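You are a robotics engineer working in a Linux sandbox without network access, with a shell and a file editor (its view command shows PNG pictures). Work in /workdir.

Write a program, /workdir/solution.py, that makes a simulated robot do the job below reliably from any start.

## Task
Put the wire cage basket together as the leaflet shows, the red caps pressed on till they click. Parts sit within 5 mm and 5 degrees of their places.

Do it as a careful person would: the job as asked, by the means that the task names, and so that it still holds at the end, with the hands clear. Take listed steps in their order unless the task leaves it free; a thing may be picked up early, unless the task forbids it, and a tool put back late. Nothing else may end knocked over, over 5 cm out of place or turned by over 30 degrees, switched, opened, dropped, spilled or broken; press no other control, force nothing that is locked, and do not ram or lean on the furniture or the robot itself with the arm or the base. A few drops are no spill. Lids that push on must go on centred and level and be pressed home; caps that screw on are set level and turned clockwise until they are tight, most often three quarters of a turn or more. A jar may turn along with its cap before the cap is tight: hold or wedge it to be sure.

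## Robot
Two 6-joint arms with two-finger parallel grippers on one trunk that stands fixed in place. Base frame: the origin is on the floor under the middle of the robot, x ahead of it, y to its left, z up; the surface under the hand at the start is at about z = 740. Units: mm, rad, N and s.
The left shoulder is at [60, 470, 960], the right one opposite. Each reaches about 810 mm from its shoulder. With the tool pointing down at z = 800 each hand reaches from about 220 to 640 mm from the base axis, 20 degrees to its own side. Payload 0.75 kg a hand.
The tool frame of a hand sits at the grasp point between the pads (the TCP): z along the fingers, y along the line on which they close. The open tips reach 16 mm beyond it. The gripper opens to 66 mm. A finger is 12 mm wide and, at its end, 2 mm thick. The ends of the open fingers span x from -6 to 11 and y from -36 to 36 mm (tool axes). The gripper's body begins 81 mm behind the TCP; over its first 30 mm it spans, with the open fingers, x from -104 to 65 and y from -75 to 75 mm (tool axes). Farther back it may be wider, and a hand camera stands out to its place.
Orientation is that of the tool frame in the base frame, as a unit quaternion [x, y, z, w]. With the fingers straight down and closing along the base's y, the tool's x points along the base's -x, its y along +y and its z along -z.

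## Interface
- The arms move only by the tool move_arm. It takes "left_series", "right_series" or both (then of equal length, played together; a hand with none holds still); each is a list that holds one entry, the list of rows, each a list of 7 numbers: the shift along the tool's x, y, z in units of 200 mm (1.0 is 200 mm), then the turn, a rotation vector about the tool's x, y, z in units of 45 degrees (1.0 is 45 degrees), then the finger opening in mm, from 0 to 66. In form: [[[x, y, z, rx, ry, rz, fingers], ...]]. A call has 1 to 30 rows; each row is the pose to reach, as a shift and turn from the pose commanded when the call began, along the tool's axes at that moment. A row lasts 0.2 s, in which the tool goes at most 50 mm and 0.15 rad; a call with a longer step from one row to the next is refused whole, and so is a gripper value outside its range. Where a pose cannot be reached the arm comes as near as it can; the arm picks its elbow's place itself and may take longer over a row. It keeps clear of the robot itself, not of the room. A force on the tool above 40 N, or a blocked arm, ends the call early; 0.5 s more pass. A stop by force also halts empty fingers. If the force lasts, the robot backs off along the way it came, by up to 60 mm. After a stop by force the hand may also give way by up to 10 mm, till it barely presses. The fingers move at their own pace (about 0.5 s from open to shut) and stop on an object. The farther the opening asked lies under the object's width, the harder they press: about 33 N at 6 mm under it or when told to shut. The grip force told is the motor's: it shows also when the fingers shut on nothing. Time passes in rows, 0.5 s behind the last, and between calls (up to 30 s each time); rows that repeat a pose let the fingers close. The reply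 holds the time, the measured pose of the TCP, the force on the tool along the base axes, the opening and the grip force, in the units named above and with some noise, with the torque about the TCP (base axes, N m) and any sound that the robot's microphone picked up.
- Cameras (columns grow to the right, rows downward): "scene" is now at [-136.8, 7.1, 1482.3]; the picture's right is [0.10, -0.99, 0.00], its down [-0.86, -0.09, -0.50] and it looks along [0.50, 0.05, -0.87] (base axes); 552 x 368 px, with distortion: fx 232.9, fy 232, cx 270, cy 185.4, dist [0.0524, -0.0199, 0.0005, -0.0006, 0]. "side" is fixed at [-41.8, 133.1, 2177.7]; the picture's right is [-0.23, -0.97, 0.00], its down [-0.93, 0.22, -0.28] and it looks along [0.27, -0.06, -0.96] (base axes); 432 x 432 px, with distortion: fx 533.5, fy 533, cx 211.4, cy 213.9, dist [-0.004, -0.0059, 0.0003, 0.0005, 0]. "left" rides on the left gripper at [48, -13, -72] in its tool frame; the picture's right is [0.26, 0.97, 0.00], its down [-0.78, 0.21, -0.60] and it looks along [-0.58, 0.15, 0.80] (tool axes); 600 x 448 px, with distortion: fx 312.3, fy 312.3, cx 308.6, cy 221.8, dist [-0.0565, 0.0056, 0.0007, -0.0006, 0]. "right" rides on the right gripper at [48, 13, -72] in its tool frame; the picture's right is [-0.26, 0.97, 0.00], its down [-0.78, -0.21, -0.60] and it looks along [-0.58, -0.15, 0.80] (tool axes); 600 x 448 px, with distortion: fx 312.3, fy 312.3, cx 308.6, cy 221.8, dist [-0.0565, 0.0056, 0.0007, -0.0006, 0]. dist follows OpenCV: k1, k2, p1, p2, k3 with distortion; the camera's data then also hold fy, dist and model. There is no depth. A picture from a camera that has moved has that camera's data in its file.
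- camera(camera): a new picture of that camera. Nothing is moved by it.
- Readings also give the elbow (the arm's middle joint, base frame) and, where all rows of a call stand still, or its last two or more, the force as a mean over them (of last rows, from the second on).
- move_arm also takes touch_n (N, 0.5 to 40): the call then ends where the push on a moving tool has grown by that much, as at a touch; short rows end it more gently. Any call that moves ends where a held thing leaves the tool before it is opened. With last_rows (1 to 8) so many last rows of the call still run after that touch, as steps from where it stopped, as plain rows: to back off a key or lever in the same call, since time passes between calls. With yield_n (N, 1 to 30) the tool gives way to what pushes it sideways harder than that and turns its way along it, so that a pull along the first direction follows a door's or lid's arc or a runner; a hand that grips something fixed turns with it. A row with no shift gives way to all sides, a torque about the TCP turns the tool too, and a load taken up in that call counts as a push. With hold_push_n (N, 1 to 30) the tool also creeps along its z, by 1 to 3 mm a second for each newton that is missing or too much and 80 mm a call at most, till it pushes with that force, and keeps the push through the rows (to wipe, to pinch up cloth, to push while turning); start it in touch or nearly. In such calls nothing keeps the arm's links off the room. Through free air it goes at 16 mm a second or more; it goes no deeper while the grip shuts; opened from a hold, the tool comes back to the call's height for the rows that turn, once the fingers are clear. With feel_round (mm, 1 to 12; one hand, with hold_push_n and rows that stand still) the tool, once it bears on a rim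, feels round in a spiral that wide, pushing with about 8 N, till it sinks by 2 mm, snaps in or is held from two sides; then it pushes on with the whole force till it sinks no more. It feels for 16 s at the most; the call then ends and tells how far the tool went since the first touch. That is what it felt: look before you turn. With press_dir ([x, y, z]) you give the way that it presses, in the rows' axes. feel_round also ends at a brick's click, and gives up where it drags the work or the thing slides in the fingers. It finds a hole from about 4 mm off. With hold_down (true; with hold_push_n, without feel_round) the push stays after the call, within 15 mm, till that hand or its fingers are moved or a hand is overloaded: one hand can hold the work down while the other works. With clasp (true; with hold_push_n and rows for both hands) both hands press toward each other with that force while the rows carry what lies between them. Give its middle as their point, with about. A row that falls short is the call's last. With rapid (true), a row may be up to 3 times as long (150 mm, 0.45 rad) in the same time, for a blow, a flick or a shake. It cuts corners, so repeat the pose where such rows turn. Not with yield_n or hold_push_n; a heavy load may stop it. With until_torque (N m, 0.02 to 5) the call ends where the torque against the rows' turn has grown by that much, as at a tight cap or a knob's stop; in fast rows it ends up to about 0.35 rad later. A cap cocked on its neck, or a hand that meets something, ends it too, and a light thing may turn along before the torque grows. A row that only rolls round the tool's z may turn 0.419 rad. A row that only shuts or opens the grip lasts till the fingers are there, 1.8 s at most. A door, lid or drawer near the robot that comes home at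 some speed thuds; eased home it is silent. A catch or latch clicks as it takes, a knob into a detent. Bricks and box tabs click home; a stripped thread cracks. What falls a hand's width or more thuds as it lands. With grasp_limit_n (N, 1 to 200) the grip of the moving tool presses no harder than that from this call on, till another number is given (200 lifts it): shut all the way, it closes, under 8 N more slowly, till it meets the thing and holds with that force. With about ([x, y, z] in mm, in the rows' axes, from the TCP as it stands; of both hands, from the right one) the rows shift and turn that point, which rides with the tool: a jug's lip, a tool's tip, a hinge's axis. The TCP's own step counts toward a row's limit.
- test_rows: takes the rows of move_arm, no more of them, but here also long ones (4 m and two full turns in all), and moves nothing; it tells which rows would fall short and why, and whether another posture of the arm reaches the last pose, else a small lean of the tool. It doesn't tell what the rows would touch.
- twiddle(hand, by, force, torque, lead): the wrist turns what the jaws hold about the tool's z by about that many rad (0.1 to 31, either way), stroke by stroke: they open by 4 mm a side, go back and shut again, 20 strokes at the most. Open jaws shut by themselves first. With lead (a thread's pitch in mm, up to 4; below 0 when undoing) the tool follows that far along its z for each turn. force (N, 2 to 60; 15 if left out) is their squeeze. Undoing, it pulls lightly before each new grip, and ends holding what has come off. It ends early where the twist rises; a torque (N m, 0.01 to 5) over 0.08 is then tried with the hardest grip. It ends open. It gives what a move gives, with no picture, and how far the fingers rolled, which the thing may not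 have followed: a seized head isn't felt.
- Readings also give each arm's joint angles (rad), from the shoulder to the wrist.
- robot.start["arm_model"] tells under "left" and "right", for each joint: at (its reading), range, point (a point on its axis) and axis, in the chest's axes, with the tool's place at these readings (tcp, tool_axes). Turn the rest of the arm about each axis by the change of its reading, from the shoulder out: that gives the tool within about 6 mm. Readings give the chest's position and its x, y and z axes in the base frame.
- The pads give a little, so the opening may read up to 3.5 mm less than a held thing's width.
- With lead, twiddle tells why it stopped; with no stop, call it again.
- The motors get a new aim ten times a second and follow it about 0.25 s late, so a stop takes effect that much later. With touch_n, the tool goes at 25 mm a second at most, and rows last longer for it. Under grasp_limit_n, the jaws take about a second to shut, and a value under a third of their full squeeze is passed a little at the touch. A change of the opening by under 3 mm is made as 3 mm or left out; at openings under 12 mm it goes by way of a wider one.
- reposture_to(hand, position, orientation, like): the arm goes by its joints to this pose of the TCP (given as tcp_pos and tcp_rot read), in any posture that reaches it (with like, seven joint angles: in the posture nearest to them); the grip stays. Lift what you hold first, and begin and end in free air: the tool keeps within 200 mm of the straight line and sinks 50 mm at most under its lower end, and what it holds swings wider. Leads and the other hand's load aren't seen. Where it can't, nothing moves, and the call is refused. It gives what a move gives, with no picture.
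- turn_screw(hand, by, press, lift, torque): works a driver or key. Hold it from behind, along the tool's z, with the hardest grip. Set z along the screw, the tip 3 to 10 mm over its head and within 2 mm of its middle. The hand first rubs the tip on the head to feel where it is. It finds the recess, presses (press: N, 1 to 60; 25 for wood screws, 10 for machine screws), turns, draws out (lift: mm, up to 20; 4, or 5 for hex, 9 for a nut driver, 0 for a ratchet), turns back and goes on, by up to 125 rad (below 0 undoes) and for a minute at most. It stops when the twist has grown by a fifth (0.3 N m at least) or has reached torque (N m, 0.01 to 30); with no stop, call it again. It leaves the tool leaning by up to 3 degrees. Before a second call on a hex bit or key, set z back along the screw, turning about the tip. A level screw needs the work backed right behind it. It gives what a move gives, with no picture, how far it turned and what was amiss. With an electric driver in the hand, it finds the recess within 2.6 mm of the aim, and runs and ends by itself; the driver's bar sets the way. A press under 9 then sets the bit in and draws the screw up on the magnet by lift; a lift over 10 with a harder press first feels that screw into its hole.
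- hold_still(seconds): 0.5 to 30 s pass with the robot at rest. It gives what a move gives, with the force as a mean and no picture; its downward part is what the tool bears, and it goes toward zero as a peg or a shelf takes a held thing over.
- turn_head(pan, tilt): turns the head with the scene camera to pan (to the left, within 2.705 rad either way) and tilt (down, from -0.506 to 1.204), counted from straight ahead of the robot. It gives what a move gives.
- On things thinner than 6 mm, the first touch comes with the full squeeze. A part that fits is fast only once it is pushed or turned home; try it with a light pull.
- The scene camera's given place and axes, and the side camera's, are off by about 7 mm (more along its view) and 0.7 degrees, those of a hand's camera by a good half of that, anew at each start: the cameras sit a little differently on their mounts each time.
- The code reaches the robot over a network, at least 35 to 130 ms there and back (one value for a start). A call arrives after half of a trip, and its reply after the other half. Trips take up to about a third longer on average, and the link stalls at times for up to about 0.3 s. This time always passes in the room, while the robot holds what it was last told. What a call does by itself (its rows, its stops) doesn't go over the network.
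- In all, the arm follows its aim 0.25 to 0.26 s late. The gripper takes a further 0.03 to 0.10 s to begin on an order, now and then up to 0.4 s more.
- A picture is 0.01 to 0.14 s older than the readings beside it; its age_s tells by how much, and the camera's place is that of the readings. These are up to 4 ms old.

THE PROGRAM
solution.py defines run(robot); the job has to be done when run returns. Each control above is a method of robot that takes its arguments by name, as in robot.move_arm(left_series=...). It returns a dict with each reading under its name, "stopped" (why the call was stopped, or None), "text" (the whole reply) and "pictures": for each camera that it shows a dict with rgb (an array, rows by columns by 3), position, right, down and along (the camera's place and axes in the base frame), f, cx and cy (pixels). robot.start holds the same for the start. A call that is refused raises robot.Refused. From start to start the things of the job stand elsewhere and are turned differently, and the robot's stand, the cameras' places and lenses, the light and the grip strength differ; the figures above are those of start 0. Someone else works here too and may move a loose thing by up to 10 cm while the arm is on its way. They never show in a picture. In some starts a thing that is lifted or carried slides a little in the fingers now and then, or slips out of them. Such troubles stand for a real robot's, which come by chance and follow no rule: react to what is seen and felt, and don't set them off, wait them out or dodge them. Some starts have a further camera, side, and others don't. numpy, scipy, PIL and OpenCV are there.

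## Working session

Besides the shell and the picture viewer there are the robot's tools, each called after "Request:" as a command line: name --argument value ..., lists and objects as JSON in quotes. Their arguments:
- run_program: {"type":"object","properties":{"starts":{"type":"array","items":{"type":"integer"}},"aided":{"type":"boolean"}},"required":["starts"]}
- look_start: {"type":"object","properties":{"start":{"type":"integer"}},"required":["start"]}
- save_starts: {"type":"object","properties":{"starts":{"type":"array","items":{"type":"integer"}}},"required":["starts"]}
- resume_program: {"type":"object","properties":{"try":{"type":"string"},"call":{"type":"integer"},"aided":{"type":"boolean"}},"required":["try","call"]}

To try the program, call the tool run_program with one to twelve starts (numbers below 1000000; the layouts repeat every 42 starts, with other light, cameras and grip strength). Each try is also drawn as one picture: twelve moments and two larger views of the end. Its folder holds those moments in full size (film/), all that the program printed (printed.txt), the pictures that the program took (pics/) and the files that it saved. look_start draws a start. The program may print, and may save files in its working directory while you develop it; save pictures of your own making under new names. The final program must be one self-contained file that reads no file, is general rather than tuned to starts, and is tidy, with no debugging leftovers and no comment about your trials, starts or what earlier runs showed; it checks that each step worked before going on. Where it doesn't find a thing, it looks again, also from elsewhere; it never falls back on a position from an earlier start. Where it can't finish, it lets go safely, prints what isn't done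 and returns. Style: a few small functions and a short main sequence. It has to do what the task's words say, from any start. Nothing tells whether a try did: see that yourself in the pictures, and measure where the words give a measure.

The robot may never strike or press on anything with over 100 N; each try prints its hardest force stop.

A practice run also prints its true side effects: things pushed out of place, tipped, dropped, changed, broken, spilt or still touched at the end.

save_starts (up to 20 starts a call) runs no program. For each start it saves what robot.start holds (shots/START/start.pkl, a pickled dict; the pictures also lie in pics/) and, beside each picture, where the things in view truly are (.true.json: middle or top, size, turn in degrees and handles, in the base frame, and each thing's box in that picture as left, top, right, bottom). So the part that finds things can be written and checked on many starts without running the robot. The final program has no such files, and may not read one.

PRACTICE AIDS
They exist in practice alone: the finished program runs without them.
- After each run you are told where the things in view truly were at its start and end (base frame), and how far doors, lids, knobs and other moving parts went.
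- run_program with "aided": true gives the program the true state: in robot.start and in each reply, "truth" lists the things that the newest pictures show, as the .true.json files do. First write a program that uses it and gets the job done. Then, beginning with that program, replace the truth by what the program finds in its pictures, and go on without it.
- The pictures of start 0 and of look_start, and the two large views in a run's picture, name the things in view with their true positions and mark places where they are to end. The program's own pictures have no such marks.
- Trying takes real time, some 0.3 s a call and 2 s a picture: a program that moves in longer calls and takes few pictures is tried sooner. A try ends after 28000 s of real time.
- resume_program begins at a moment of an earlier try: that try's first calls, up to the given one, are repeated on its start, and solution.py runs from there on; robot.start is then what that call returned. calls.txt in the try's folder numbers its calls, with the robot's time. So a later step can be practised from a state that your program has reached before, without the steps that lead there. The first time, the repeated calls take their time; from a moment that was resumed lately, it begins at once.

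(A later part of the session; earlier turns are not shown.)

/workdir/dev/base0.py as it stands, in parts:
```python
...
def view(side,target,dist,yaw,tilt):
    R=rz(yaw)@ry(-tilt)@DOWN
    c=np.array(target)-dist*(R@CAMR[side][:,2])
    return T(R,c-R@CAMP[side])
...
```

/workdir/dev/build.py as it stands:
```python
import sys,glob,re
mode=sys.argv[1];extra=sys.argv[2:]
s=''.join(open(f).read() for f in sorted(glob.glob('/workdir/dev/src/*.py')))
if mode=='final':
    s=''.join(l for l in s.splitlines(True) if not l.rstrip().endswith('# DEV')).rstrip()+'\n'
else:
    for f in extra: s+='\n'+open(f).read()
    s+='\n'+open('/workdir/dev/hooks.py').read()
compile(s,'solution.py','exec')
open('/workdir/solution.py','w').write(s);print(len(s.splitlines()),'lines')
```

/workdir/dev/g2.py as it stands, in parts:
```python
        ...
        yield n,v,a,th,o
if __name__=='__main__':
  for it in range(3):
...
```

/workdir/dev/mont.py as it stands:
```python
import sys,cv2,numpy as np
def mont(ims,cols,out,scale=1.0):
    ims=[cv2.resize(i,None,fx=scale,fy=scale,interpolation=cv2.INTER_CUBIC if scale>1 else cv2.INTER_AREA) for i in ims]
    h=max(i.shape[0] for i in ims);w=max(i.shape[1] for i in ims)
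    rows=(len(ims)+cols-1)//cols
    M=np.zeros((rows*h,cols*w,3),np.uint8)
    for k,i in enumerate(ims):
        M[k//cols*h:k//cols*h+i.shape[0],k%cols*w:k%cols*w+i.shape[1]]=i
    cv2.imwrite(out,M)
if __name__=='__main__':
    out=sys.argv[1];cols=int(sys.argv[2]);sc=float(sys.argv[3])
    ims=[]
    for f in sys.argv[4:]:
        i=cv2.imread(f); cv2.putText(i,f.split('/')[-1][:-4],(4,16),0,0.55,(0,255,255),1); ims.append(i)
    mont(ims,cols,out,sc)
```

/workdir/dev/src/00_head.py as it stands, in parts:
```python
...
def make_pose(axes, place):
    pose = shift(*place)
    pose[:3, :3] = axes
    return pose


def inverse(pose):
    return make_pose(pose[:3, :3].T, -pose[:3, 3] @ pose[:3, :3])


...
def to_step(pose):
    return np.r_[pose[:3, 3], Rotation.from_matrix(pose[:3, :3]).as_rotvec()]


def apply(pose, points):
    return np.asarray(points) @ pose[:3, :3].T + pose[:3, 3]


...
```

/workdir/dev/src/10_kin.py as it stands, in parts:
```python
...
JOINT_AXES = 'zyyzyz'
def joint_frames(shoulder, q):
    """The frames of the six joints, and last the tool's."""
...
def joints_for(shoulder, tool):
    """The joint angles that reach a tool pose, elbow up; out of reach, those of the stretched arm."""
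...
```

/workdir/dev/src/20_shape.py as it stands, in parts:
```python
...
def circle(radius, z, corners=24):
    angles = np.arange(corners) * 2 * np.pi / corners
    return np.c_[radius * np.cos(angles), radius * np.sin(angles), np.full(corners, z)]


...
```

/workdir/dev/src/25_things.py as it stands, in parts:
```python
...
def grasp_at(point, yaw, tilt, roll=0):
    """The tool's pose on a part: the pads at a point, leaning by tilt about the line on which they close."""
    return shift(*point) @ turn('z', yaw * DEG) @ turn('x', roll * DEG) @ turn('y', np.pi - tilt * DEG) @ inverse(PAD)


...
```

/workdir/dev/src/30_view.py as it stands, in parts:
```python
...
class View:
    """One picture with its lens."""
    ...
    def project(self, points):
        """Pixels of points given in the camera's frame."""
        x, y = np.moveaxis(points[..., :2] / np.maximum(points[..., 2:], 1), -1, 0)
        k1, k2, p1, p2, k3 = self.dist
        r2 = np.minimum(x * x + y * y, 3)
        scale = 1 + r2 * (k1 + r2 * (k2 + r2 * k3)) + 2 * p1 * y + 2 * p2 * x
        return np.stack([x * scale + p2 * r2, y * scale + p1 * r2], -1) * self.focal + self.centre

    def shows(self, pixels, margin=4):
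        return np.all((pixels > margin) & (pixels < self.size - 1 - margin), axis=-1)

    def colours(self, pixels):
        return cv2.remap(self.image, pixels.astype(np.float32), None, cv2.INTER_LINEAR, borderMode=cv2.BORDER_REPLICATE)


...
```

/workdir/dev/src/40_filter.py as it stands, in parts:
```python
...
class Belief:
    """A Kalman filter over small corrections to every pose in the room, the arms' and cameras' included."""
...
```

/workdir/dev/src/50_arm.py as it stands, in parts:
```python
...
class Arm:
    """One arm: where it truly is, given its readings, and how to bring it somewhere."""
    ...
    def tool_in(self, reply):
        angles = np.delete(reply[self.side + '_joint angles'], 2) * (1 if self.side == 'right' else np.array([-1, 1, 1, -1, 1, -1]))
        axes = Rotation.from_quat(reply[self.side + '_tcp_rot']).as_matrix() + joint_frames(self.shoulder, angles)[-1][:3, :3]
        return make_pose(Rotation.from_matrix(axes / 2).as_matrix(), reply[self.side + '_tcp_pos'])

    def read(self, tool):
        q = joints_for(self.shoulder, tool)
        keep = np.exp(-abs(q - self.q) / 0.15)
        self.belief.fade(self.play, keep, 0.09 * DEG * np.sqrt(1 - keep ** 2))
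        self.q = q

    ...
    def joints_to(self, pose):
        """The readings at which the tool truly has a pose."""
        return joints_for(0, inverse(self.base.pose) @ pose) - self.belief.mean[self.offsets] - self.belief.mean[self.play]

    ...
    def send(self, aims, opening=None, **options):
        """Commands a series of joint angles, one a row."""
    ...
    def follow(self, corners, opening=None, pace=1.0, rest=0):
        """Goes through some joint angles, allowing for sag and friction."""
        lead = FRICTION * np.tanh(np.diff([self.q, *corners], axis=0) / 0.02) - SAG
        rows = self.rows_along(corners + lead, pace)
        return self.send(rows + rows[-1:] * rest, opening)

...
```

View /tmp/m.png

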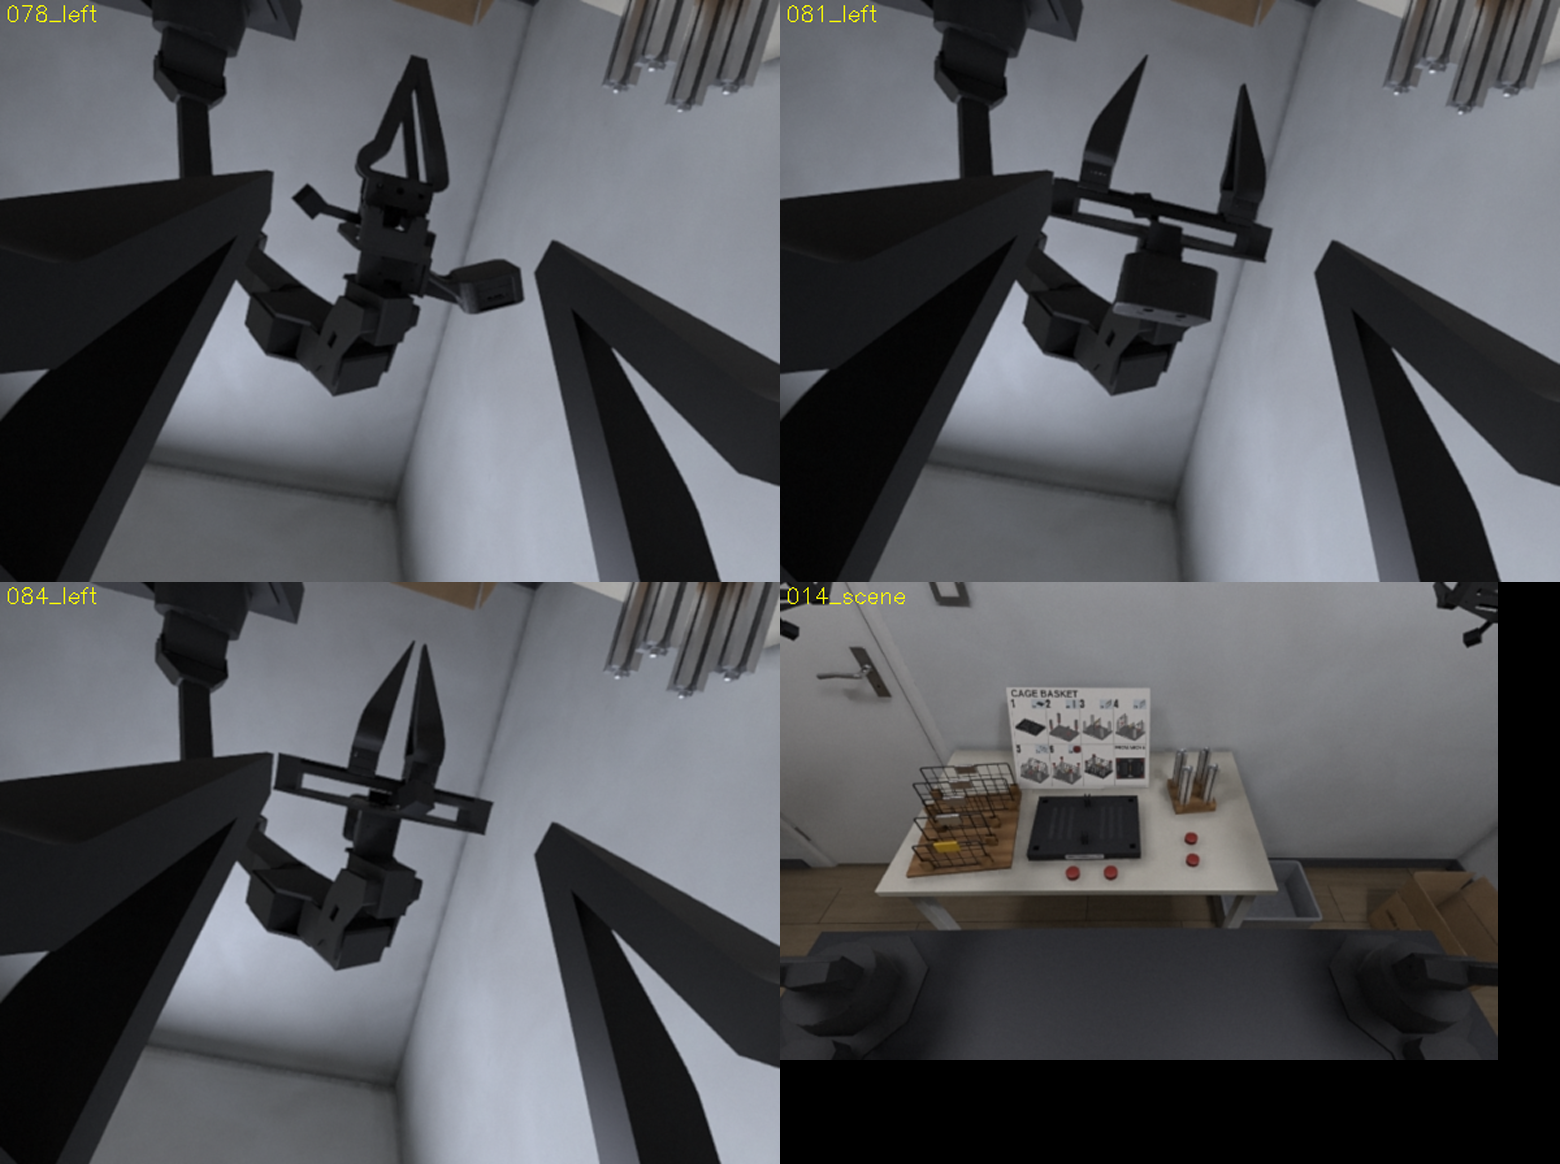

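```bash
cd /workdir/dev; cat > lib.py <<'E'
import glob,pickle,sys,time,os
sys.path.insert(0,'/workdir/dev')
for f in sorted(glob.glob('/workdir/dev/src/*.py')): exec(compile(open(f).read(),f,'exec'))
from mont import mont
np.set_printoptions(suppress=True,linewidth=200,precision=1)
def note(*a): print(*a)
def load(run):
    f=open(f'/workdir/runs/{run}/replies.pkl','rb');start=pickle.load(f);C=[]
    while True:
        try: C.append(pickle.load(f))
        except Exception: break
    return start,C
def pic(p): return {**p,'rgb':cv2.imdecode(p['rgb'],1)} if p['rgb'].ndim<3 else p
def rectify(view,pose,xr,yr,res=0.25,plane='xy',off=0):
    X,Y=np.meshgrid(np.arange(*xr,res),np.arange(yr[1],yr[0],-res))
    P=np.stack({'xy':[X,Y,X*0+off],'xz':[X,X*0+off,Y],'yz':[X*0+off,X,Y]}[plane],-1)
    px=view.project(apply(pose,P))
    return view.colours(px)[:,:,::-1]*view.shows(px)[...,None]
def grid(im,xr,yr,res,st=20):
    im=np.ascontiguousarray(im.clip(0,255).astype('u1'))
    for x in range(int(np.ceil(xr[0]/st)*st),xr[1],st):
        cv2.putText(im,str(x),(int((x-xr[0])/res),10),0,.35,(0,255,255))
        for y in range(int(np.ceil(yr[0]/st)*st),yr[1],st):
            cv2.circle(im,(int((x-xr[0])/res),int((yr[1]-y)/res)),1,(0,255,255),-1);cv2.putText(im,str(y),(0,int((yr[1]-y)/res)),0,.35,(0,255,255))
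    return im
def overlay(view,samples,fit=None,sc=1,gamma=0.7):
    im=(255*(view.image[:,:,::-1]/255).clip(0,1)**gamma).astype('u1')
    im=cv2.resize(im,None,fx=sc,fy=sc,interpolation=cv2.INTER_CUBIC)
    for k,(p,n) in enumerate(zip(samples['pixel'],samples['normal'])):
        t=n[::-1]*[-1,1]*1.2
        c=(255,255,0) if fit is None else (0,255,0) if fit[k]>0.3 else (0,0,255)
        cv2.line(im,tuple((((p-t+.5)*sc-.5)*16).astype(int)),tuple((((p+t+.5)*sc-.5)*16).astype(int)),c,1,cv2.LINE_AA,4)
    return im
def tool(l,c): return make_pose(Rotation.from_quat(l[c+'_tcp_rot']).as_matrix(),l[c+'_tcp_pos'])
E
cat > /tmp/h.py <<'E'
exec(open('/workdir/dev/lib.py').read())
ims=[]
for run in ('008_start17','008_start2'):
    S,C=load(run)
    for k in (-5,-3,-1):
        v=View(pic(C[k][2]['pictures']['left']));T=tool(C[k-1][2],'right')
        rel=inverse(v.told)@T;e=inverse(rel)[:3,3];print(e)
        pl='xz' if abs(e[1])>abs(e[0]) else 'yz'
        ims.append(grid(255*(rectify(v,rel,(-140,120),(-280,40),0.5,pl)/255)**.6,(-140,120),(-280,40),0.5))
mont(ims,3,'/tmp/m.png')
print(S['text'])
print(C[0][2]['text'])
E
python3 /tmp/h.py
```

```text
[ 12.4 293.4 -72.4]
[-290.7   13.6  -74.3]
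[294.6 -12.2 -82.7]
[ 12.8 293.3 -94.1]
[-291.4   17.4  -96.7]
[ 293.4  -14.2 -104.3]
time: 0.0
left_tcp_pos: [326.3, 134.6, 1030.4]
left_tcp_rot: [0.001, 1.0, 0.005, -0.006]
left_contact_force: [-0.2, -0.4, 0.1]
left_wrist_torque: [0.02, 0.03, 0.0]
left_grip_width: 66.0
left_grip_force: 0.1
left_joint angles: [0.897, 0.25, 0.0, 1.342, 0.003, 1.567, 0.894]
left_elbow: [142.1, 367.2, 1236.1]
right_tcp_pos: [305.8, -733.9, 953.3]
right_tcp_rot: [0.001, 1.0, 0.011, -0.01]
right_contact_force: [-0.4, 0.2, 0.6]
right_wrist_torque: [-0.02, 0.02, 0.0]
right_grip_width: 66.0
right_grip_force: 0.1
right_joint angles: [-0.82, 0.082, 0.0, 1.833, -0.002, 1.257, -0.817]
right_elbow: [116.9, -531.0, 1254.0]
chest position: [-0.1, 0.0, 960.0]
chest axes: [[1.0, 0.0, 0.0], [0.0, 1.0, 0.0], [0.0, 0.0, 1.0]]
head pan, tilt: [0.049, 1.031]
time: 4.2
left_tcp_pos: [467.3, 477.2, 1350.9]
left_tcp_rot: [-0.006, 0.743, -0.004, 0.67]
left_contact_force: [3.7, 0.5, 4.6]
left_mean force: [3.86, 0.8, 4.32]
left_wrist_torque: [-0.04, 0.14, -0.03]
left_grip_width: 66.0
left_grip_force: 0.2
left_joint angles: [-0.033, -0.422, 0.0, 1.604, 0.065, 0.496, -0.047]
left_elbow: [-9.2, 468.1, 1257.9]
right_tcp_pos: [305.6, -733.6, 953.6]
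right_tcp_rot: [0.001, 1.0, 0.011, -0.011]
right_contact_force: [-1.0, 0.5, -0.9]
right_mean force: [-0.82, 0.96, 0.02]
right_wrist_torque: [0.0, 0.02, 0.02]
right_grip_width: 66.0
right_grip_force: 0.0
right_joint angles: [-0.82, 0.082, 0.0, 1.831, -0.002, 1.262, -0.817]
right_elbow: [116.9, -532.1, 1254.1]
left joints allow a turn about the tool's z of: [2.967, -3.142]
chest position: [-0.1, 0.0, 960.0]
chest axes: [[1.0, 0.0, 0.0], [0.0, 1.0, 0.0], [0.0, 0.0, 1.0]]
head pan, tilt: [0.049, 1.031]
```

View /tmp/m.png

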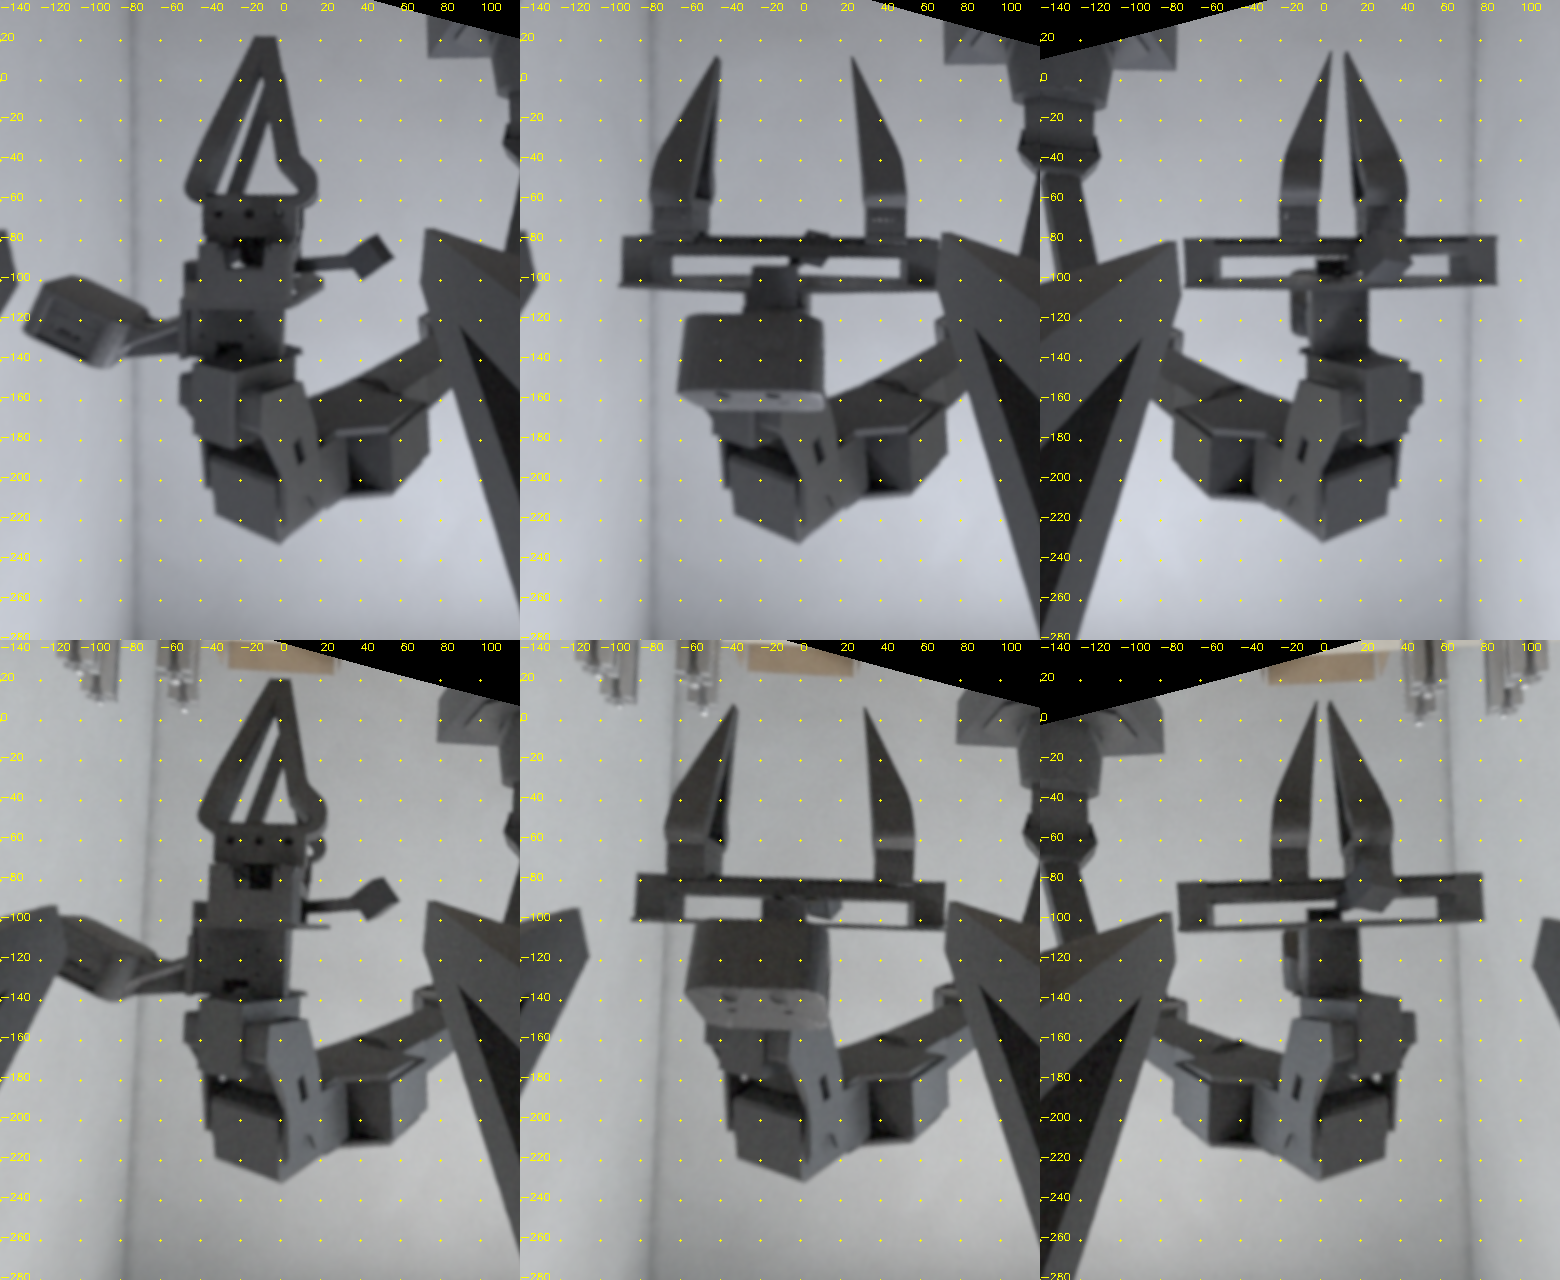

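```bash
cd /workdir/dev
cat > ex6.py <<'E'
class Room0:
    def __init__(s,robot):
        s.robot=robot;s.belief=Belief();s.arms=[Arm(s,'left'),Arm(s,'right')]
    def take(s,r):
        for a in s.arms: a.read(a.tool_in(r));a.width=r[a.side+'_grip_width']
        return r
def run(robot):
    room=Room0(robot);L,R=room.arms;D=[];rng=np.random.default_rng(1)
    park=np.array([0.0,-0.4,1.6,0,0.5,0])
    for a in room.arms:
        T=joint_frames(a.shoulder,park)[-1]
        r=room.take(robot.reposture_to(hand=a.side,position=T[:3,3].tolist(),orientation=Rotation.from_matrix(T[:3,:3]).as_quat().tolist(),like=np.insert(park,2,0).tolist()));a.aim=park
        note(a.side,(a.q-park)*1000)
    for a,sg in ((R,1),(L,-1)):
      for p,yaw,tilt in (((350,-130,990),0,10),((560,-110,990),0,30),((380,130,990),90,40),((400,-330,980),-60,0),((330,-400,1100),30,20),((400,-100,1150),120,50))[:6 if sg>0 else 3]:
        q=a.joints_to(grasp_at(np.array(p)*[1,sg,1],yaw*sg,tilt))
        r=a.follow([q]);D.append((a.side,a.aim,a.q,r,0))
        for k in range(14):
            g=q+rng.normal(size=6)*np.array([5,14,12,6,8,8])/1000
            r=a.send([g]);D.append((a.side,a.aim,a.q,r,1))
            if k%4==0: r=a.send([g]*4);D.append((a.side,a.aim,a.q,r,2))
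            if k%8==0:
                v=View(robot.camera(camera=a.side)['pictures'][a.side]);D.append((a.side,a.aim,joints_for(a.shoulder,v.told@inverse(a.camera.local)),r,3))
      a.follow([park])
    pickle.dump(D,open('D.pkl','wb'))
E
python3 build.py dev ex6.py
```

```text
640 lines
```

Request:
run_program --starts '[3,11,20]' --aided true

```text
start 3: the program ran to its end; ended at 210 s after 193 calls; force stops 0; side effects: none; picture: runs/009_start3/film.png
truly, at the start (base frame, mm): basket deck middle [430.0, -25.0, 774.0], turned -90.0 degrees; corner post middle [547.0, -293.0, 825.0], turned -89.0 degrees; corner post middle [548.0, -365.0, 825.0], turned -89.0 degrees; corner post middle [467.0, -294.0, 825.0], turned -89.0 degrees; corner post middle [468.0, -366.0, 825.0], turned -89.0 degrees; long wire panel middle [538.0, 271.0, 813.0], turned -99.0 degrees; long wire panel middle [474.0, 281.0, 813.0], turned -99.0 degrees; short wire panel middle [409.0, 291.0, 813.0], turned -99.0 degrees; short wire panel middle [345.0, 300.0, 813.0], turned -99.0 degrees; low wire divider middle [281.0, 310.0, 800.0], turned -99.0 degrees; post cap middle [274.0, -155.0, 749.0], turned 79.0 degrees; post cap middle [362.0, -236.0, 749.0], turned -63.0 degrees; post cap middle [332.0, -327.0, 749.0], turned 2.0 degrees; post cap middle [506.0, -222.0, 749.0], turned 16.0 degrees; panel rack middle [409.0, 291.0, 765.0], turned -99.0 degrees; post stand middle [508.0, -330.0, 755.0], turned -89.0 degrees
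truly, at the end (base frame, mm): basket deck middle [430.0, -25.0, 774.0], turned -90.0 degrees; corner post middle [547.0, -293.0, 825.0], turned -89.0 degrees; corner post middle [548.0, -365.0, 825.0], turned -89.0 degrees; corner post middle [467.0, -294.0, 825.0], turned -89.0 degrees; corner post middle [468.0, -366.0, 825.0], turned -89.0 degrees; long wire panel middle [538.0, 271.0, 813.0], turned -99.0 degrees; long wire panel middle [474.0, 281.0, 813.0], turned -99.0 degrees; short wire panel middle [409.0, 291.0, 813.0], turned -99.0 degrees; short wire panel middle [345.0, 300.0, 813.0], turned -99.0 degrees; low wire divider middle [281.0, 310.0, 800.0], turned -99.0 degrees; post cap middle [274.0, -155.0, 749.0], turned 79.0 degrees; post cap middle [362.0, -236.0, 749.0], turned -63.0 degrees; post cap middle [332.0, -327.0, 749.0], turned 2.0 degrees; post cap middle [506.0, -222.0, 749.0], turned 16.0 degrees; light switch rocker middle [786.0, 300.0, 1243.0], turned to 7.0 degrees (shut -7.0, open 7.0)
truly, parts that move: light switch rocker turns from -7 (shut) to 7 (open) degrees: 7 at the start, 7 to 7 on the way, 7 at the end

start 11: the program ran to its end; ended at 208 s after 193 calls; force stops 0; side effects: none; picture: runs/009_start11/film.png
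truly, at the start (base frame, mm): basket deck middle [468.0, -23.0, 774.0], turned -90.0 degrees; corner post middle [676.0, -293.0, 825.0], turned -99.0 degrees; corner post middle [665.0, -364.0, 825.0], turned -99.0 degrees; corner post middle [597.0, -280.0, 825.0], turned -99.0 degrees; corner post middle [586.0, -352.0, 825.0], turned -99.0 degrees; long wire panel middle [590.0, 289.0, 813.0], turned -87.0 degrees; long wire panel middle [525.0, 285.0, 813.0], turned -87.0 degrees; short wire panel middle [460.0, 281.0, 813.0], turned -87.0 degrees; short wire panel middle [395.0, 277.0, 813.0], turned -87.0 degrees; low wire divider middle [330.0, 273.0, 800.0], turned -87.0 degrees; post cap middle [326.0, -362.0, 749.0], turned -7.0 degrees; post cap middle [449.0, -228.0, 749.0], turned -161.0 degrees; post cap middle [315.0, -10.0, 749.0], turned 122.0 degrees; post cap middle [434.0, -380.0, 749.0], turned 18.0 degrees; panel rack middle [459.0, 281.0, 765.0], turned -87.0 degrees; post stand middle [631.0, -322.0, 755.0], turned -99.0 degrees
truly, at the end (base frame, mm): basket deck middle [468.0, -23.0, 774.0], turned -90.0 degrees; corner post middle [676.0, -293.0, 825.0], turned -99.0 degrees; corner post middle [665.0, -364.0, 825.0], turned -99.0 degrees; corner post middle [597.0, -280.0, 825.0], turned -99.0 degrees; corner post middle [586.0, -352.0, 825.0], turned -99.0 degrees; long wire panel middle [590.0, 289.0, 813.0], turned -87.0 degrees; long wire panel middle [525.0, 285.0, 813.0], turned -87.0 degrees; short wire panel middle [460.0, 281.0, 813.0], turned -87.0 degrees; short wire panel middle [395.0, 277.0, 813.0], turned -87.0 degrees; low wire divider middle [330.0, 273.0, 800.0], turned -87.0 degrees; post cap middle [326.0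, -362.0, 749.0], turned -7.0 degrees; post cap middle [449.0, -228.0, 749.0], turned -161.0 degrees; post cap middle [315.0, -10.0, 749.0], turned 122.0 degrees; post cap middle [434.0, -380.0, 749.0], turned 18.0 degrees
truly, parts that move: light switch rocker turns from -7 (shut) to 7 (open) degrees: 7 at the start, 7 to 7 on the way, 7 at the end

start 20: the program ran to its end; ended at 197 s after 193 calls; force stops 0; side effects: none; picture: runs/009_start20/film.png
truly, at the start (base frame, mm): basket deck middle [461.0, -63.0, 774.0], turned -89.0 degrees; corner post middle [489.0, -285.0, 825.0], turned -93.0 degrees; corner post middle [484.0, -356.0, 825.0], turned -93.0 degrees; corner post middle [409.0, -280.0, 825.0], turned -93.0 degrees; corner post middle [404.0, -352.0, 825.0], turned -93.0 degrees; long wire panel middle [560.0, 287.0, 813.0], turned -89.0 degrees; long wire panel middle [495.0, 286.0, 813.0], turned -89.0 degrees; short wire panel middle [430.0, 285.0, 813.0], turned -89.0 degrees; short wire panel middle [365.0, 284.0, 813.0], turned -89.0 degrees; low wire divider middle [300.0, 283.0, 800.0], turned -89.0 degrees; post cap middle [294.0, -272.0, 749.0], turned 64.0 degrees; post cap middle [360.0, -434.0, 749.0], turned 155.0 degrees; post cap middle [311.0, 110.0, 749.0], turned -99.0 degrees; post cap middle [284.0, -172.0, 749.0], turned -163.0 degrees; panel rack middle [429.0, 285.0, 765.0], turned -89.0 degrees; post stand middle [447.0, -318.0, 755.0], turned -93.0 degrees
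truly, at the end (base frame, mm): basket deck middle [461.0, -63.0, 774.0], turned -89.0 degrees; corner post middle [489.0, -285.0, 825.0], turned -93.0 degrees; corner post middle [484.0, -356.0, 825.0], turned -93.0 degrees; corner post middle [409.0, -280.0, 825.0], turned -93.0 degrees; corner post middle [404.0, -352.0, 825.0], turned -93.0 degrees; long wire panel middle [560.0, 287.0, 813.0], turned -89.0 degrees; long wire panel middle [495.0, 286.0, 813.0], turned -89.0 degrees; short wire panel middle [430.0, 285.0, 813.0], turned -89.0 degrees; short wire panel middle [365.0, 284.0, 813.0], turned -89.0 degrees; low wire divider middle [300.0, 283.0, 800.0], turned -89.0 degrees; post cap middle [294.0, -272.0, 749.0], turned 64.0 degrees; post cap middle [360.0, -434.0, 749.0], turned 155.0 degrees; post cap middle [311.0, 110.0, 749.0], turned -99.0 degrees; post cap middle [284.0, -172.0, 749.0], turned -163.0 degrees; light switch rocker middle [785.0, 300.0, 1243.0], turned to 7.0 degrees (shut -7.0, open 7.0)
truly, parts that move: light switch rocker turns from -7 (shut) to 7 (open) degrees: 7 at the start, 7 to 7 on the way, 7 at the end
```

```bash
cd /workdir/dev; cat ../runs/009_start3/log.txt; python3 -c "import matplotlib" ; cat > j3.py <<'E'
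exec(open('/workdir/dev/lib.py').read())
def jac(q):
    F=joint_frames((0,0,0),q);p=F[-1][:3,3]
    A=np.array([f[:3,'xyz'.index(a)] for f,a in zip(F,JOINT_AXES)]);O=np.array([f[:3,3] for f in F[:6]])
    return np.c_[np.cross(A,p-O)/1000,A],F,A,O
def gfeat(q):
    J,F,A,O=jac(q);g=np.array([0,0,-1.])
    # first moments: upper arm (z,x), forearm z, hand z, hand x
    out=np.zeros((6,5))
    for c,(last,v) in enumerate(((1,F[1][:3,2]),(1,F[1][:3,0]),(2,F[2][:3,2]),(5,F[6][:3,2]),(5,F[6][:3,0]))):
        out[:last+1,c]=A[:last+1]@np.cross(v,g)
    return out
if __name__=='__main__':
  ims=[]
  for s in (3,11,20):
   D0=pickle.load(open(f'/workdir/runs/009_start{s}/D.pkl','rb'))
   for side in ('right','left'):
    D=[d for d in D0 if d[0]==side]
    e=np.array([d[2]-d[1] for d in D]);q=np.array([d[2] for d in D]);kind=np.array([d[4] for d in D])
    tau=np.array([jac(d[2])[0]@np.r_[d[3][side+'_contact_force'],d[3][side+'_wrist_torque']] for d in D]);G=np.array([gfeat(x) for x in q])
    dq=np.diff(q,axis=0,prepend=q[:1])
    print(s,side,'creep rms',dq[kind==2].std(0)*1000,'cam-read',dq[kind==3].std(0)*1000,dq[kind==3].mean(0)*1000)
    for j in range(6):
        m=kind<3
        c=np.linalg.lstsq(np.c_[e[m,j],G[m,j]],tau[m,j],rcond=1e-4)[0]
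        m=(kind<2)&(abs(dq[:,j])>0.004)
        X=np.c_[-np.sign(dq[m,j]),G[m,j],np.ones(m.sum())];c2=np.linalg.lstsq(X,e[m,j]*1000,rcond=1e-4)[0]
        print('  j',j,'K,g',c.round(2).tolist(),'| fr,sag,const',c2,'res',(e[m,j]*1000-X@c2).std().round(1))
        if side=='right' and s!=20:
            im=np.full((170,800,3),255,'u1')
            for k in range(len(D)): cv2.circle(im,(5+k*6,int(110-e[k,j]*2000)),2,(0,0,255) if dq[k,j]>0.004 else (255,0,0) if dq[k,j]<-0.004 else (150,150,150),-1)
            for k in np.flatnonzero(kind==0): cv2.line(im,(2+k*6,0),(2+k*6,170),(200,200,200))
            cv2.line(im,(0,110),(800,110),0);cv2.line(im,(0,0),(800,0),(0,200,0));ims.append(im)
  mont([ims[k//2+6*(k%2)] for k in range(12)],2,'/tmp/m.png')
E
python3 j3.py
```

```text
[1 2s] left [ 0.7 18.5 -1.3 -8.3 10.5  2.6]
[2 4s] right [ 1.7 16.5  2.5  0.   7.3 -1.7]
[193 210s] END wall 230.18 cpu 1.10
3 right creep rms [0.4 1.5 3.3 0.7 1.9 0.9] cam-read [0.6 1.5 2.9 1.1 1.9 1.1] [ 0.5  1.6 -2.6 -0.5  1.4  0.4]
  j 0 K,g [-13.05, 0.0, 0.0, 0.0, 0.0, 0.0] | fr,sag,const [1.3 0.  0.  0.  0.  0.  2. ] res 2.2
  j 1 K,g [34.86, -0.75, -0.45, 0.31, 0.75, 0.31] | fr,sag,const [ 10.   -0.3 -56.   17.5 -43.3 -12.1  44.5] res 4.6
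  j 2 K,g [33.49, -0.0, -0.0, -0.5, 0.42, -0.38] | fr,sag,const [  3.    0.    0.   64.8  16.6  11.2 -54.4] res 10.1
  j 3 K,g [2.16, 0.0, -0.0, 0.0, 0.05, 0.01] | fr,sag,const [ 2.2  0.  -0.   0.   9.6 -0.3 -1.6] res 2.5
  j 4 K,g [74.46, 0.0, 0.0, 0.0, 1.52, 0.78] | fr,sag,const [  1.2   0.    0.   -0.  -15.3  -9.5  -0.7] res 5.1
  j 5 K,g [0.41, 0.0, 0.0, 0.0, 0.0, -0.06] | fr,sag,const [  1.7   0.    0.    0.    0.  -50.1   1.2] res 4.4
3 left creep rms [0.4 1.6 3.7 1.2 2.8 1.3] cam-read [0.8 0.8 1.9 1.9 1.3 1.9] [ 0.3 -2.   3.6 -1.4 -2.6  0.9]
  j 0 K,g [43.03, 0.0, 0.0, 0.0, 0.0, 0.0] | fr,sag,const [ 2.3  0.   0.   0.   0.   0.  -1.1] res 1.6
  j 1 K,g [10.01, 4.59, 7.94, 6.04, 6.95, 26.2] | fr,sag,const [  13.   -14.7 -143.4  304.7 -144.2  -72.4 -179.8] res 9.8
  j 2 K,g [50.16, 0.0, -0.0, 3.69, -0.84, 6.45] | fr,sag,const [   2.2   -0.     0.   840.    81.4  472.9 -544.9] res 12.3
  j 3 K,g [4.9, 0.0, 0.0, 0.0, 0.12, 0.03] | fr,sag,const [ 1.4  0.  -0.   0.   1.6 -3.   0.9] res 3.0
  j 4 K,g [0.34, 0.0, 0.0, 0.0, -0.14, 0.09] | fr,sag,const [   1.     0.     0.     0.   -47.4 -256.4 -141. ] res 7.5
  j 5 K,g [1.88, 0.0, 0.0, 0.0, 0.0, -0.14] | fr,sag,const [ 0.2  0.   0.   0.  -0.   6.2  1.3] res 4.2
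11 right creep rms [0.6 1.5 2.8 0.8 2.2 1. ] cam-read [0.7 2.1 4.4 1.1 3.1 1.3] [ 0.5 -1.4  2.1  0.4  0.1 -0. ]
  j 0 K,g [-1.91, 0.0, 0.0, 0.0, 0.0, 0.0] | fr,sag,const [1.7 0.  0.  0.  0.  0.  1.8] res 2.4
  j 1 K,g [28.0, 0.68, 2.94, -3.09, 2.65, 0.62] | fr,sag,const [   8.9   20.1   18.3 -290.8   30.    -5.5  268.7] res 6.6
  j 2 K,g [63.92, 0.0, -0.0, -0.33, 2.83, 1.03] | fr,sag,const [   3.7    0.     0.   562.2  -27.6    3.7 -538.5] res 7.0
  j 3 K,g [-2.15, 0.0, 0.0, 0.0, 0.16, 0.02] | fr,sag,const [ 2.  -0.  -0.  -0.   7.7 -0.7 -1.5] res 2.7
  j 4 K,g [58.9, -0.0, 0.0, 0.0, 1.24, 0.52] | fr,sag,const [ 2.3 -0.   0.   0.   8.  -0.9 -0.8] res 5.3
  j 5 K,g [0.38, 0.0, 0.0, 0.0, 0.0, -0.02] | fr,sag,const [  1.4   0.    0.    0.   -0.  -52.    1.4] res 3.7
11 left creep rms [0.4 3.4 6.5 0.9 4.5 2.7] cam-read [1.4 2.6 5.5 2.3 2.7 3.1] [ 0.8 -3.1  6.6 -1.4 -2.5  2.1]
  j 0 K,g [25.52, 0.0, 0.0, 0.0, 0.0, 0.0] | fr,sag,const [ 1.7  0.   0.   0.   0.   0.  -0. ] res 1.0
  j 1 K,g [5.22, -3.4, -12.26, 26.82, -6.45, 22.16] | fr,sag,const [  15.   100.9  -46.5  458.3 -161.7 -118.7 -495.3] res 7.5
  j 2 K,g [51.48, 0.0, -0.0, 2.99, 0.31, 5.66] | fr,sag,const [   2.3    0.     0.   412.9   67.4  387.2 -174.4] res 9.8
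  j 3 K,g [-1.83, -0.0, 0.0, 0.0, 0.35, 0.12] | fr,sag,const [ 0.6  0.   0.   0.   3.1 -3.6 -0.3] res 2.2
  j 4 K,g [-3.01, 0.0, 0.0, 0.0, 0.4, 0.33] | fr,sag,const [   0.7   -0.    -0.     0.   -18.4 -118.6  -65.3] res 5.5
  j 5 K,g [1.01, 0.0, 0.0, 0.0, 0.0, 0.33] | fr,sag,const [ 1.3  0.   0.   0.   0.  30.3  2.2] res 3.7
20 right creep rms [0.8 1.6 3.  1.3 2.1 1.3] cam-read [0.3 1.5 2.7 0.7 1.3 0.6] [ 0.  -0.4  0.5 -0.5  0.1 -0.7]
  j 0 K,g [-9.18, 0.0, 0.0, 0.0, 0.0, 0.0] | fr,sag,const [1.6 0.  0.  0.  0.  0.  1.8] res 2.0
  j 1 K,g [20.37, -0.65, -0.73, 0.7, -0.77, -0.08] | fr,sag,const [   8.3   22.8   13.7 -359.2   23.7  -13.4  337.1] res 6.3
  j 2 K,g [39.27, 0.0, -0.0, -0.41, 1.66, 0.5] | fr,sag,const [   3.     0.    -0.   816.   -52.3    8.3 -781.5] res 9.5
  j 3 K,g [13.33, -0.0, 0.0, 0.0, -0.05, 0.02] | fr,sag,const [ 1.2  0.   0.   0.   3.4 -3.4 -2.1] res 2.5
  j 4 K,g [41.05, 0.0, 0.0, 0.0, -0.42, 0.17] | fr,sag,const [ 0.8  0.   0.   0.  19.   0.2 -1.8] res 4.8
  j 5 K,g [0.69, 0.0, 0.0, 0.0, -0.0, 0.17] | fr,sag,const [  1.6   0.    0.    0.    0.  -41.3   1.8] res 4.2
20 left creep rms [0.4 1.3 6.1 0.9 3.8 1.2] cam-read [0.6 3.8 7.9 1.4 4.2 3.1] [-0.5 -5.2  9.8  0.5 -4.6  1. ]
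  j 0 K,g [52.59, 0.0, 0.0, 0.0, 0.0, 0.0] | fr,sag,const [ 1.4  0.   0.   0.   0.   0.  -0.6] res 1.1
  j 1 K,g [2.53, -0.18, -6.52, 20.65, -3.79, 23.32] | fr,sag,const [  13.   166.6   40.5 -391.   -97.5  137.1  382.7] res 9.0
  j 2 K,g [34.53, 0.0, -0.0, 12.99, 3.48, 22.46] | fr,sag,const [   -1.2    -0.     -0.   1381.6    45.9   535.5 -1042. ] res 10.7
  j 3 K,g [10.58, 0.0, 0.0, 0.0, -0.08, -0.05] | fr,sag,const [ 1.4 -0.  -0.   0.  13.9  0.3  0.3] res 2.2
  j 4 K,g [-1.89, 0.0, 0.0, 0.0, 0.03, 0.28] | fr,sag,const [ -1.3   0.    0.    0.    8.2 -48.2 -28.6] res 6.9
  j 5 K,g [1.67, 0.0, 0.0, 0.0, -0.0, 0.13] | fr,sag,const [  1.8  -0.    0.    0.    0.  -45.7   0.2] res 4.3Traceback (most recent call last):
  File "<string>", line 1, in <module>
    import matplotlib
ModuleNotFoundError: No module named 'matplotlib'
```

View /tmp/m.png

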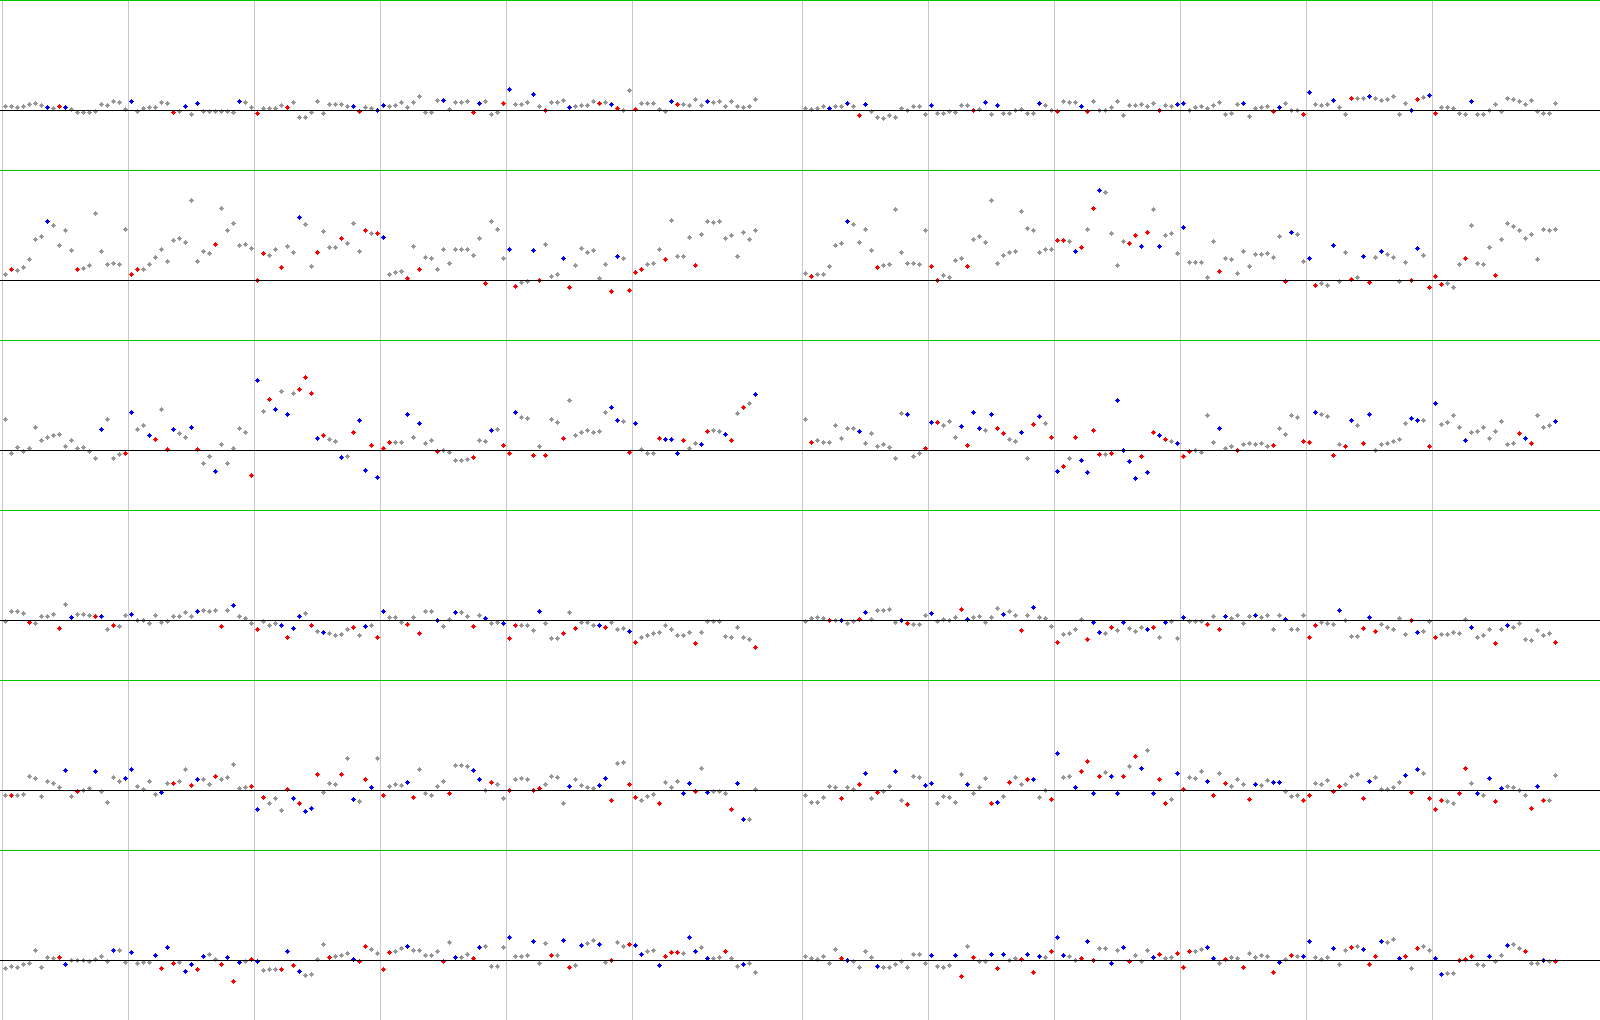

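```bash
cd /workdir/dev; cat > j4.py <<'E'
from j3 import *
ims=[];ALL=[]
def ang(r,side): return np.delete(r[side+'_joint angles'],2)*(1 if side=='right' else np.array([-1,1,1,-1,1,-1]))
for s in (3,11,20):
   D0=pickle.load(open(f'/workdir/runs/009_start{s}/D.pkl','rb'))
   for side in ('right','left'):
    D=[d for d in D0 if d[0]==side and d[4]<3];sh=np.array([60,470*(1 if side=='left' else -1),960.])
    q=np.array([ang(d[3],side) for d in D]);e=q-np.array([d[1] for d in D]);kind=np.array([d[4] for d in D])
    res=np.array([np.r_[joint_frames(sh,x)[-1][:3,3]-d[3][side+'_tcp_pos'],to_step(inverse(tool(d[3],side))@joint_frames(sh,x)[-1])[3:]*1000] for x,d in zip(q,D)])
    dq=np.diff(q,axis=0,prepend=q[:1]);dp=np.diff([d[3][side+'_tcp_pos'] for d in D],axis=0,prepend=0)
    print(s,side,'FK-read',res.mean(0),res.std(0),'creep',dq[kind==2].std(0)*1000,dp[kind==2].std(0).round(2).tolist())
    tau=np.array([jac(d[2])[0]@np.r_[d[3][side+'_contact_force'],d[3][side+'_wrist_torque']] for d in D]);G=np.array([gfeat(x) for x in q])
    if side=='right' and s!=20:
      for j in range(6):
            im=np.full((170,800,3),255,'u1')
            for k in range(len(D)): cv2.circle(im,(5+k*7,int(110-e[k,j]*2000)),2,(0,0,255) if dq[k,j]>0.004 else (255,0,0) if dq[k,j]<-0.004 else (150,150,150),-1)
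            cv2.polylines(im,[np.int32(np.c_[5+np.arange(len(D))*7,110-tau[:,j]*2000/(100,100,100,30,30,10)[j]])],0,(0,180,0))
            for k in np.flatnonzero(kind==0): cv2.line(im,(2+k*7,0),(2+k*7,170),(200,200,200))
            cv2.line(im,(0,110),(800,110),0);cv2.line(im,(0,0),(800,0),(0,200,0));ims.append(im)
mont([ims[k//2+6*(k%2)] for k in range(12)],2,'/tmp/m.png')
S,C=load('009_start3')
for k,c in enumerate(C):
    if c[0]=='camera' and k<40: p=dict(c[2]['pictures']['right']);p.pop('rgb');print(p)
E
python3 j4.py
```

```text
3 right FK-read [ 0.3  0.2 -0.2 -0.1  0.9 -0.9] [0.3 0.3 0.4 1.2 1.1 1.1] creep [0.7 1.4 2.3 0.6 1.4 0.4] [0.28, 0.31, 0.91]
3 left FK-read [ 0.1 -0.3 -0.3  0.   0.9  1.2] [0.3 0.3 0.4 1.2 1.  1.2] creep [0.6 1.4 2.5 0.8 2.2 1.1] [0.24, 0.39, 1.09]
11 right FK-read [ 0.2  0.2 -0.2  0.   0.8 -0.8] [0.2 0.3 0.4 1.1 1.1 1.1] creep [1.  1.  1.9 0.4 1.3 0.8] [0.27, 0.31, 0.7]
11 left FK-read [ 0.2 -0.3 -0.4  0.1  0.9  1. ] [0.3 0.3 0.4 1.  1.2 1. ] creep [0.6 3.3 6.9 0.7 4.5 2.8] [0.19, 0.28, 1.11]
20 right FK-read [ 0.3  0.2 -0.2  0.1  0.8 -0.8] [0.3 0.3 0.4 1.2 1.1 1.1] creep [0.4 1.2 2.1 1.3 1.4 0.8] [0.35, 0.32, 0.91]
20 left FK-read [ 0.1 -0.4 -0.3 -0.1  0.5  1.2] [0.3 0.2 0.5 1.3 1.2 1.2] creep [0.3 1.1 4.5 0.9 2.8 1.3] [0.13, 0.15, 1.47]
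{'position': array([ 290.6, -116.4, 1051.7]), 'right': array([0.3, 1. , 0. ]), 'down': array([ 0.7, -0.2,  0.7]), 'along': array([ 0.7, -0.2, -0.7]), 'f': 312.3, 'cx': 308.6, 'cy': 221.8, 'fy': 312.3, 'dist': array([-0.1,  0. ,  0. , -0. ,  0. ]), 'model': 'radial', 'age_s': 0.103}
{'position': array([ 290.9, -116.9, 1050.9]), 'right': array([0.2, 1. , 0. ]), 'down': array([ 0.7, -0.2,  0.7]), 'along': array([ 0.7, -0.2, -0.7]), 'f': 312.3, 'cx': 308.6, 'cy': 221.8, 'fy': 312.3, 'dist': array([-0.1,  0. ,  0. , -0. ,  0. ]), 'model': 'radial', 'age_s': 0.095}
{'position': array([ 478.9,  -94.7, 1026.1]), 'right': array([0.2, 1. , 0.1]), 'down': array([ 0.4, -0.2,  0.9]), 'along': array([ 0.9, -0.2, -0.4]), 'f': 312.3, 'cx': 308.6, 'cy': 221.8, 'fy': 312.3, 'dist': array([-0.1,  0. ,  0. , -0. ,  0. ]), 'model': 'radial', 'age_s': 0.088}
{'position': array([ 483.5,  -97.2, 1027.8]), 'right': array([0.2, 1. , 0.1]), 'down': array([ 0.4, -0.2,  0.9]), 'along': array([ 0.9, -0.2, -0.4]), 'f': 312.3, 'cx': 308.6, 'cy': 221.8, 'fy': 312.3, 'dist': array([-0.1,  0. ,  0. , -0. ,  0. ]), 'model': 'radial', 'age_s': 0.091}
```

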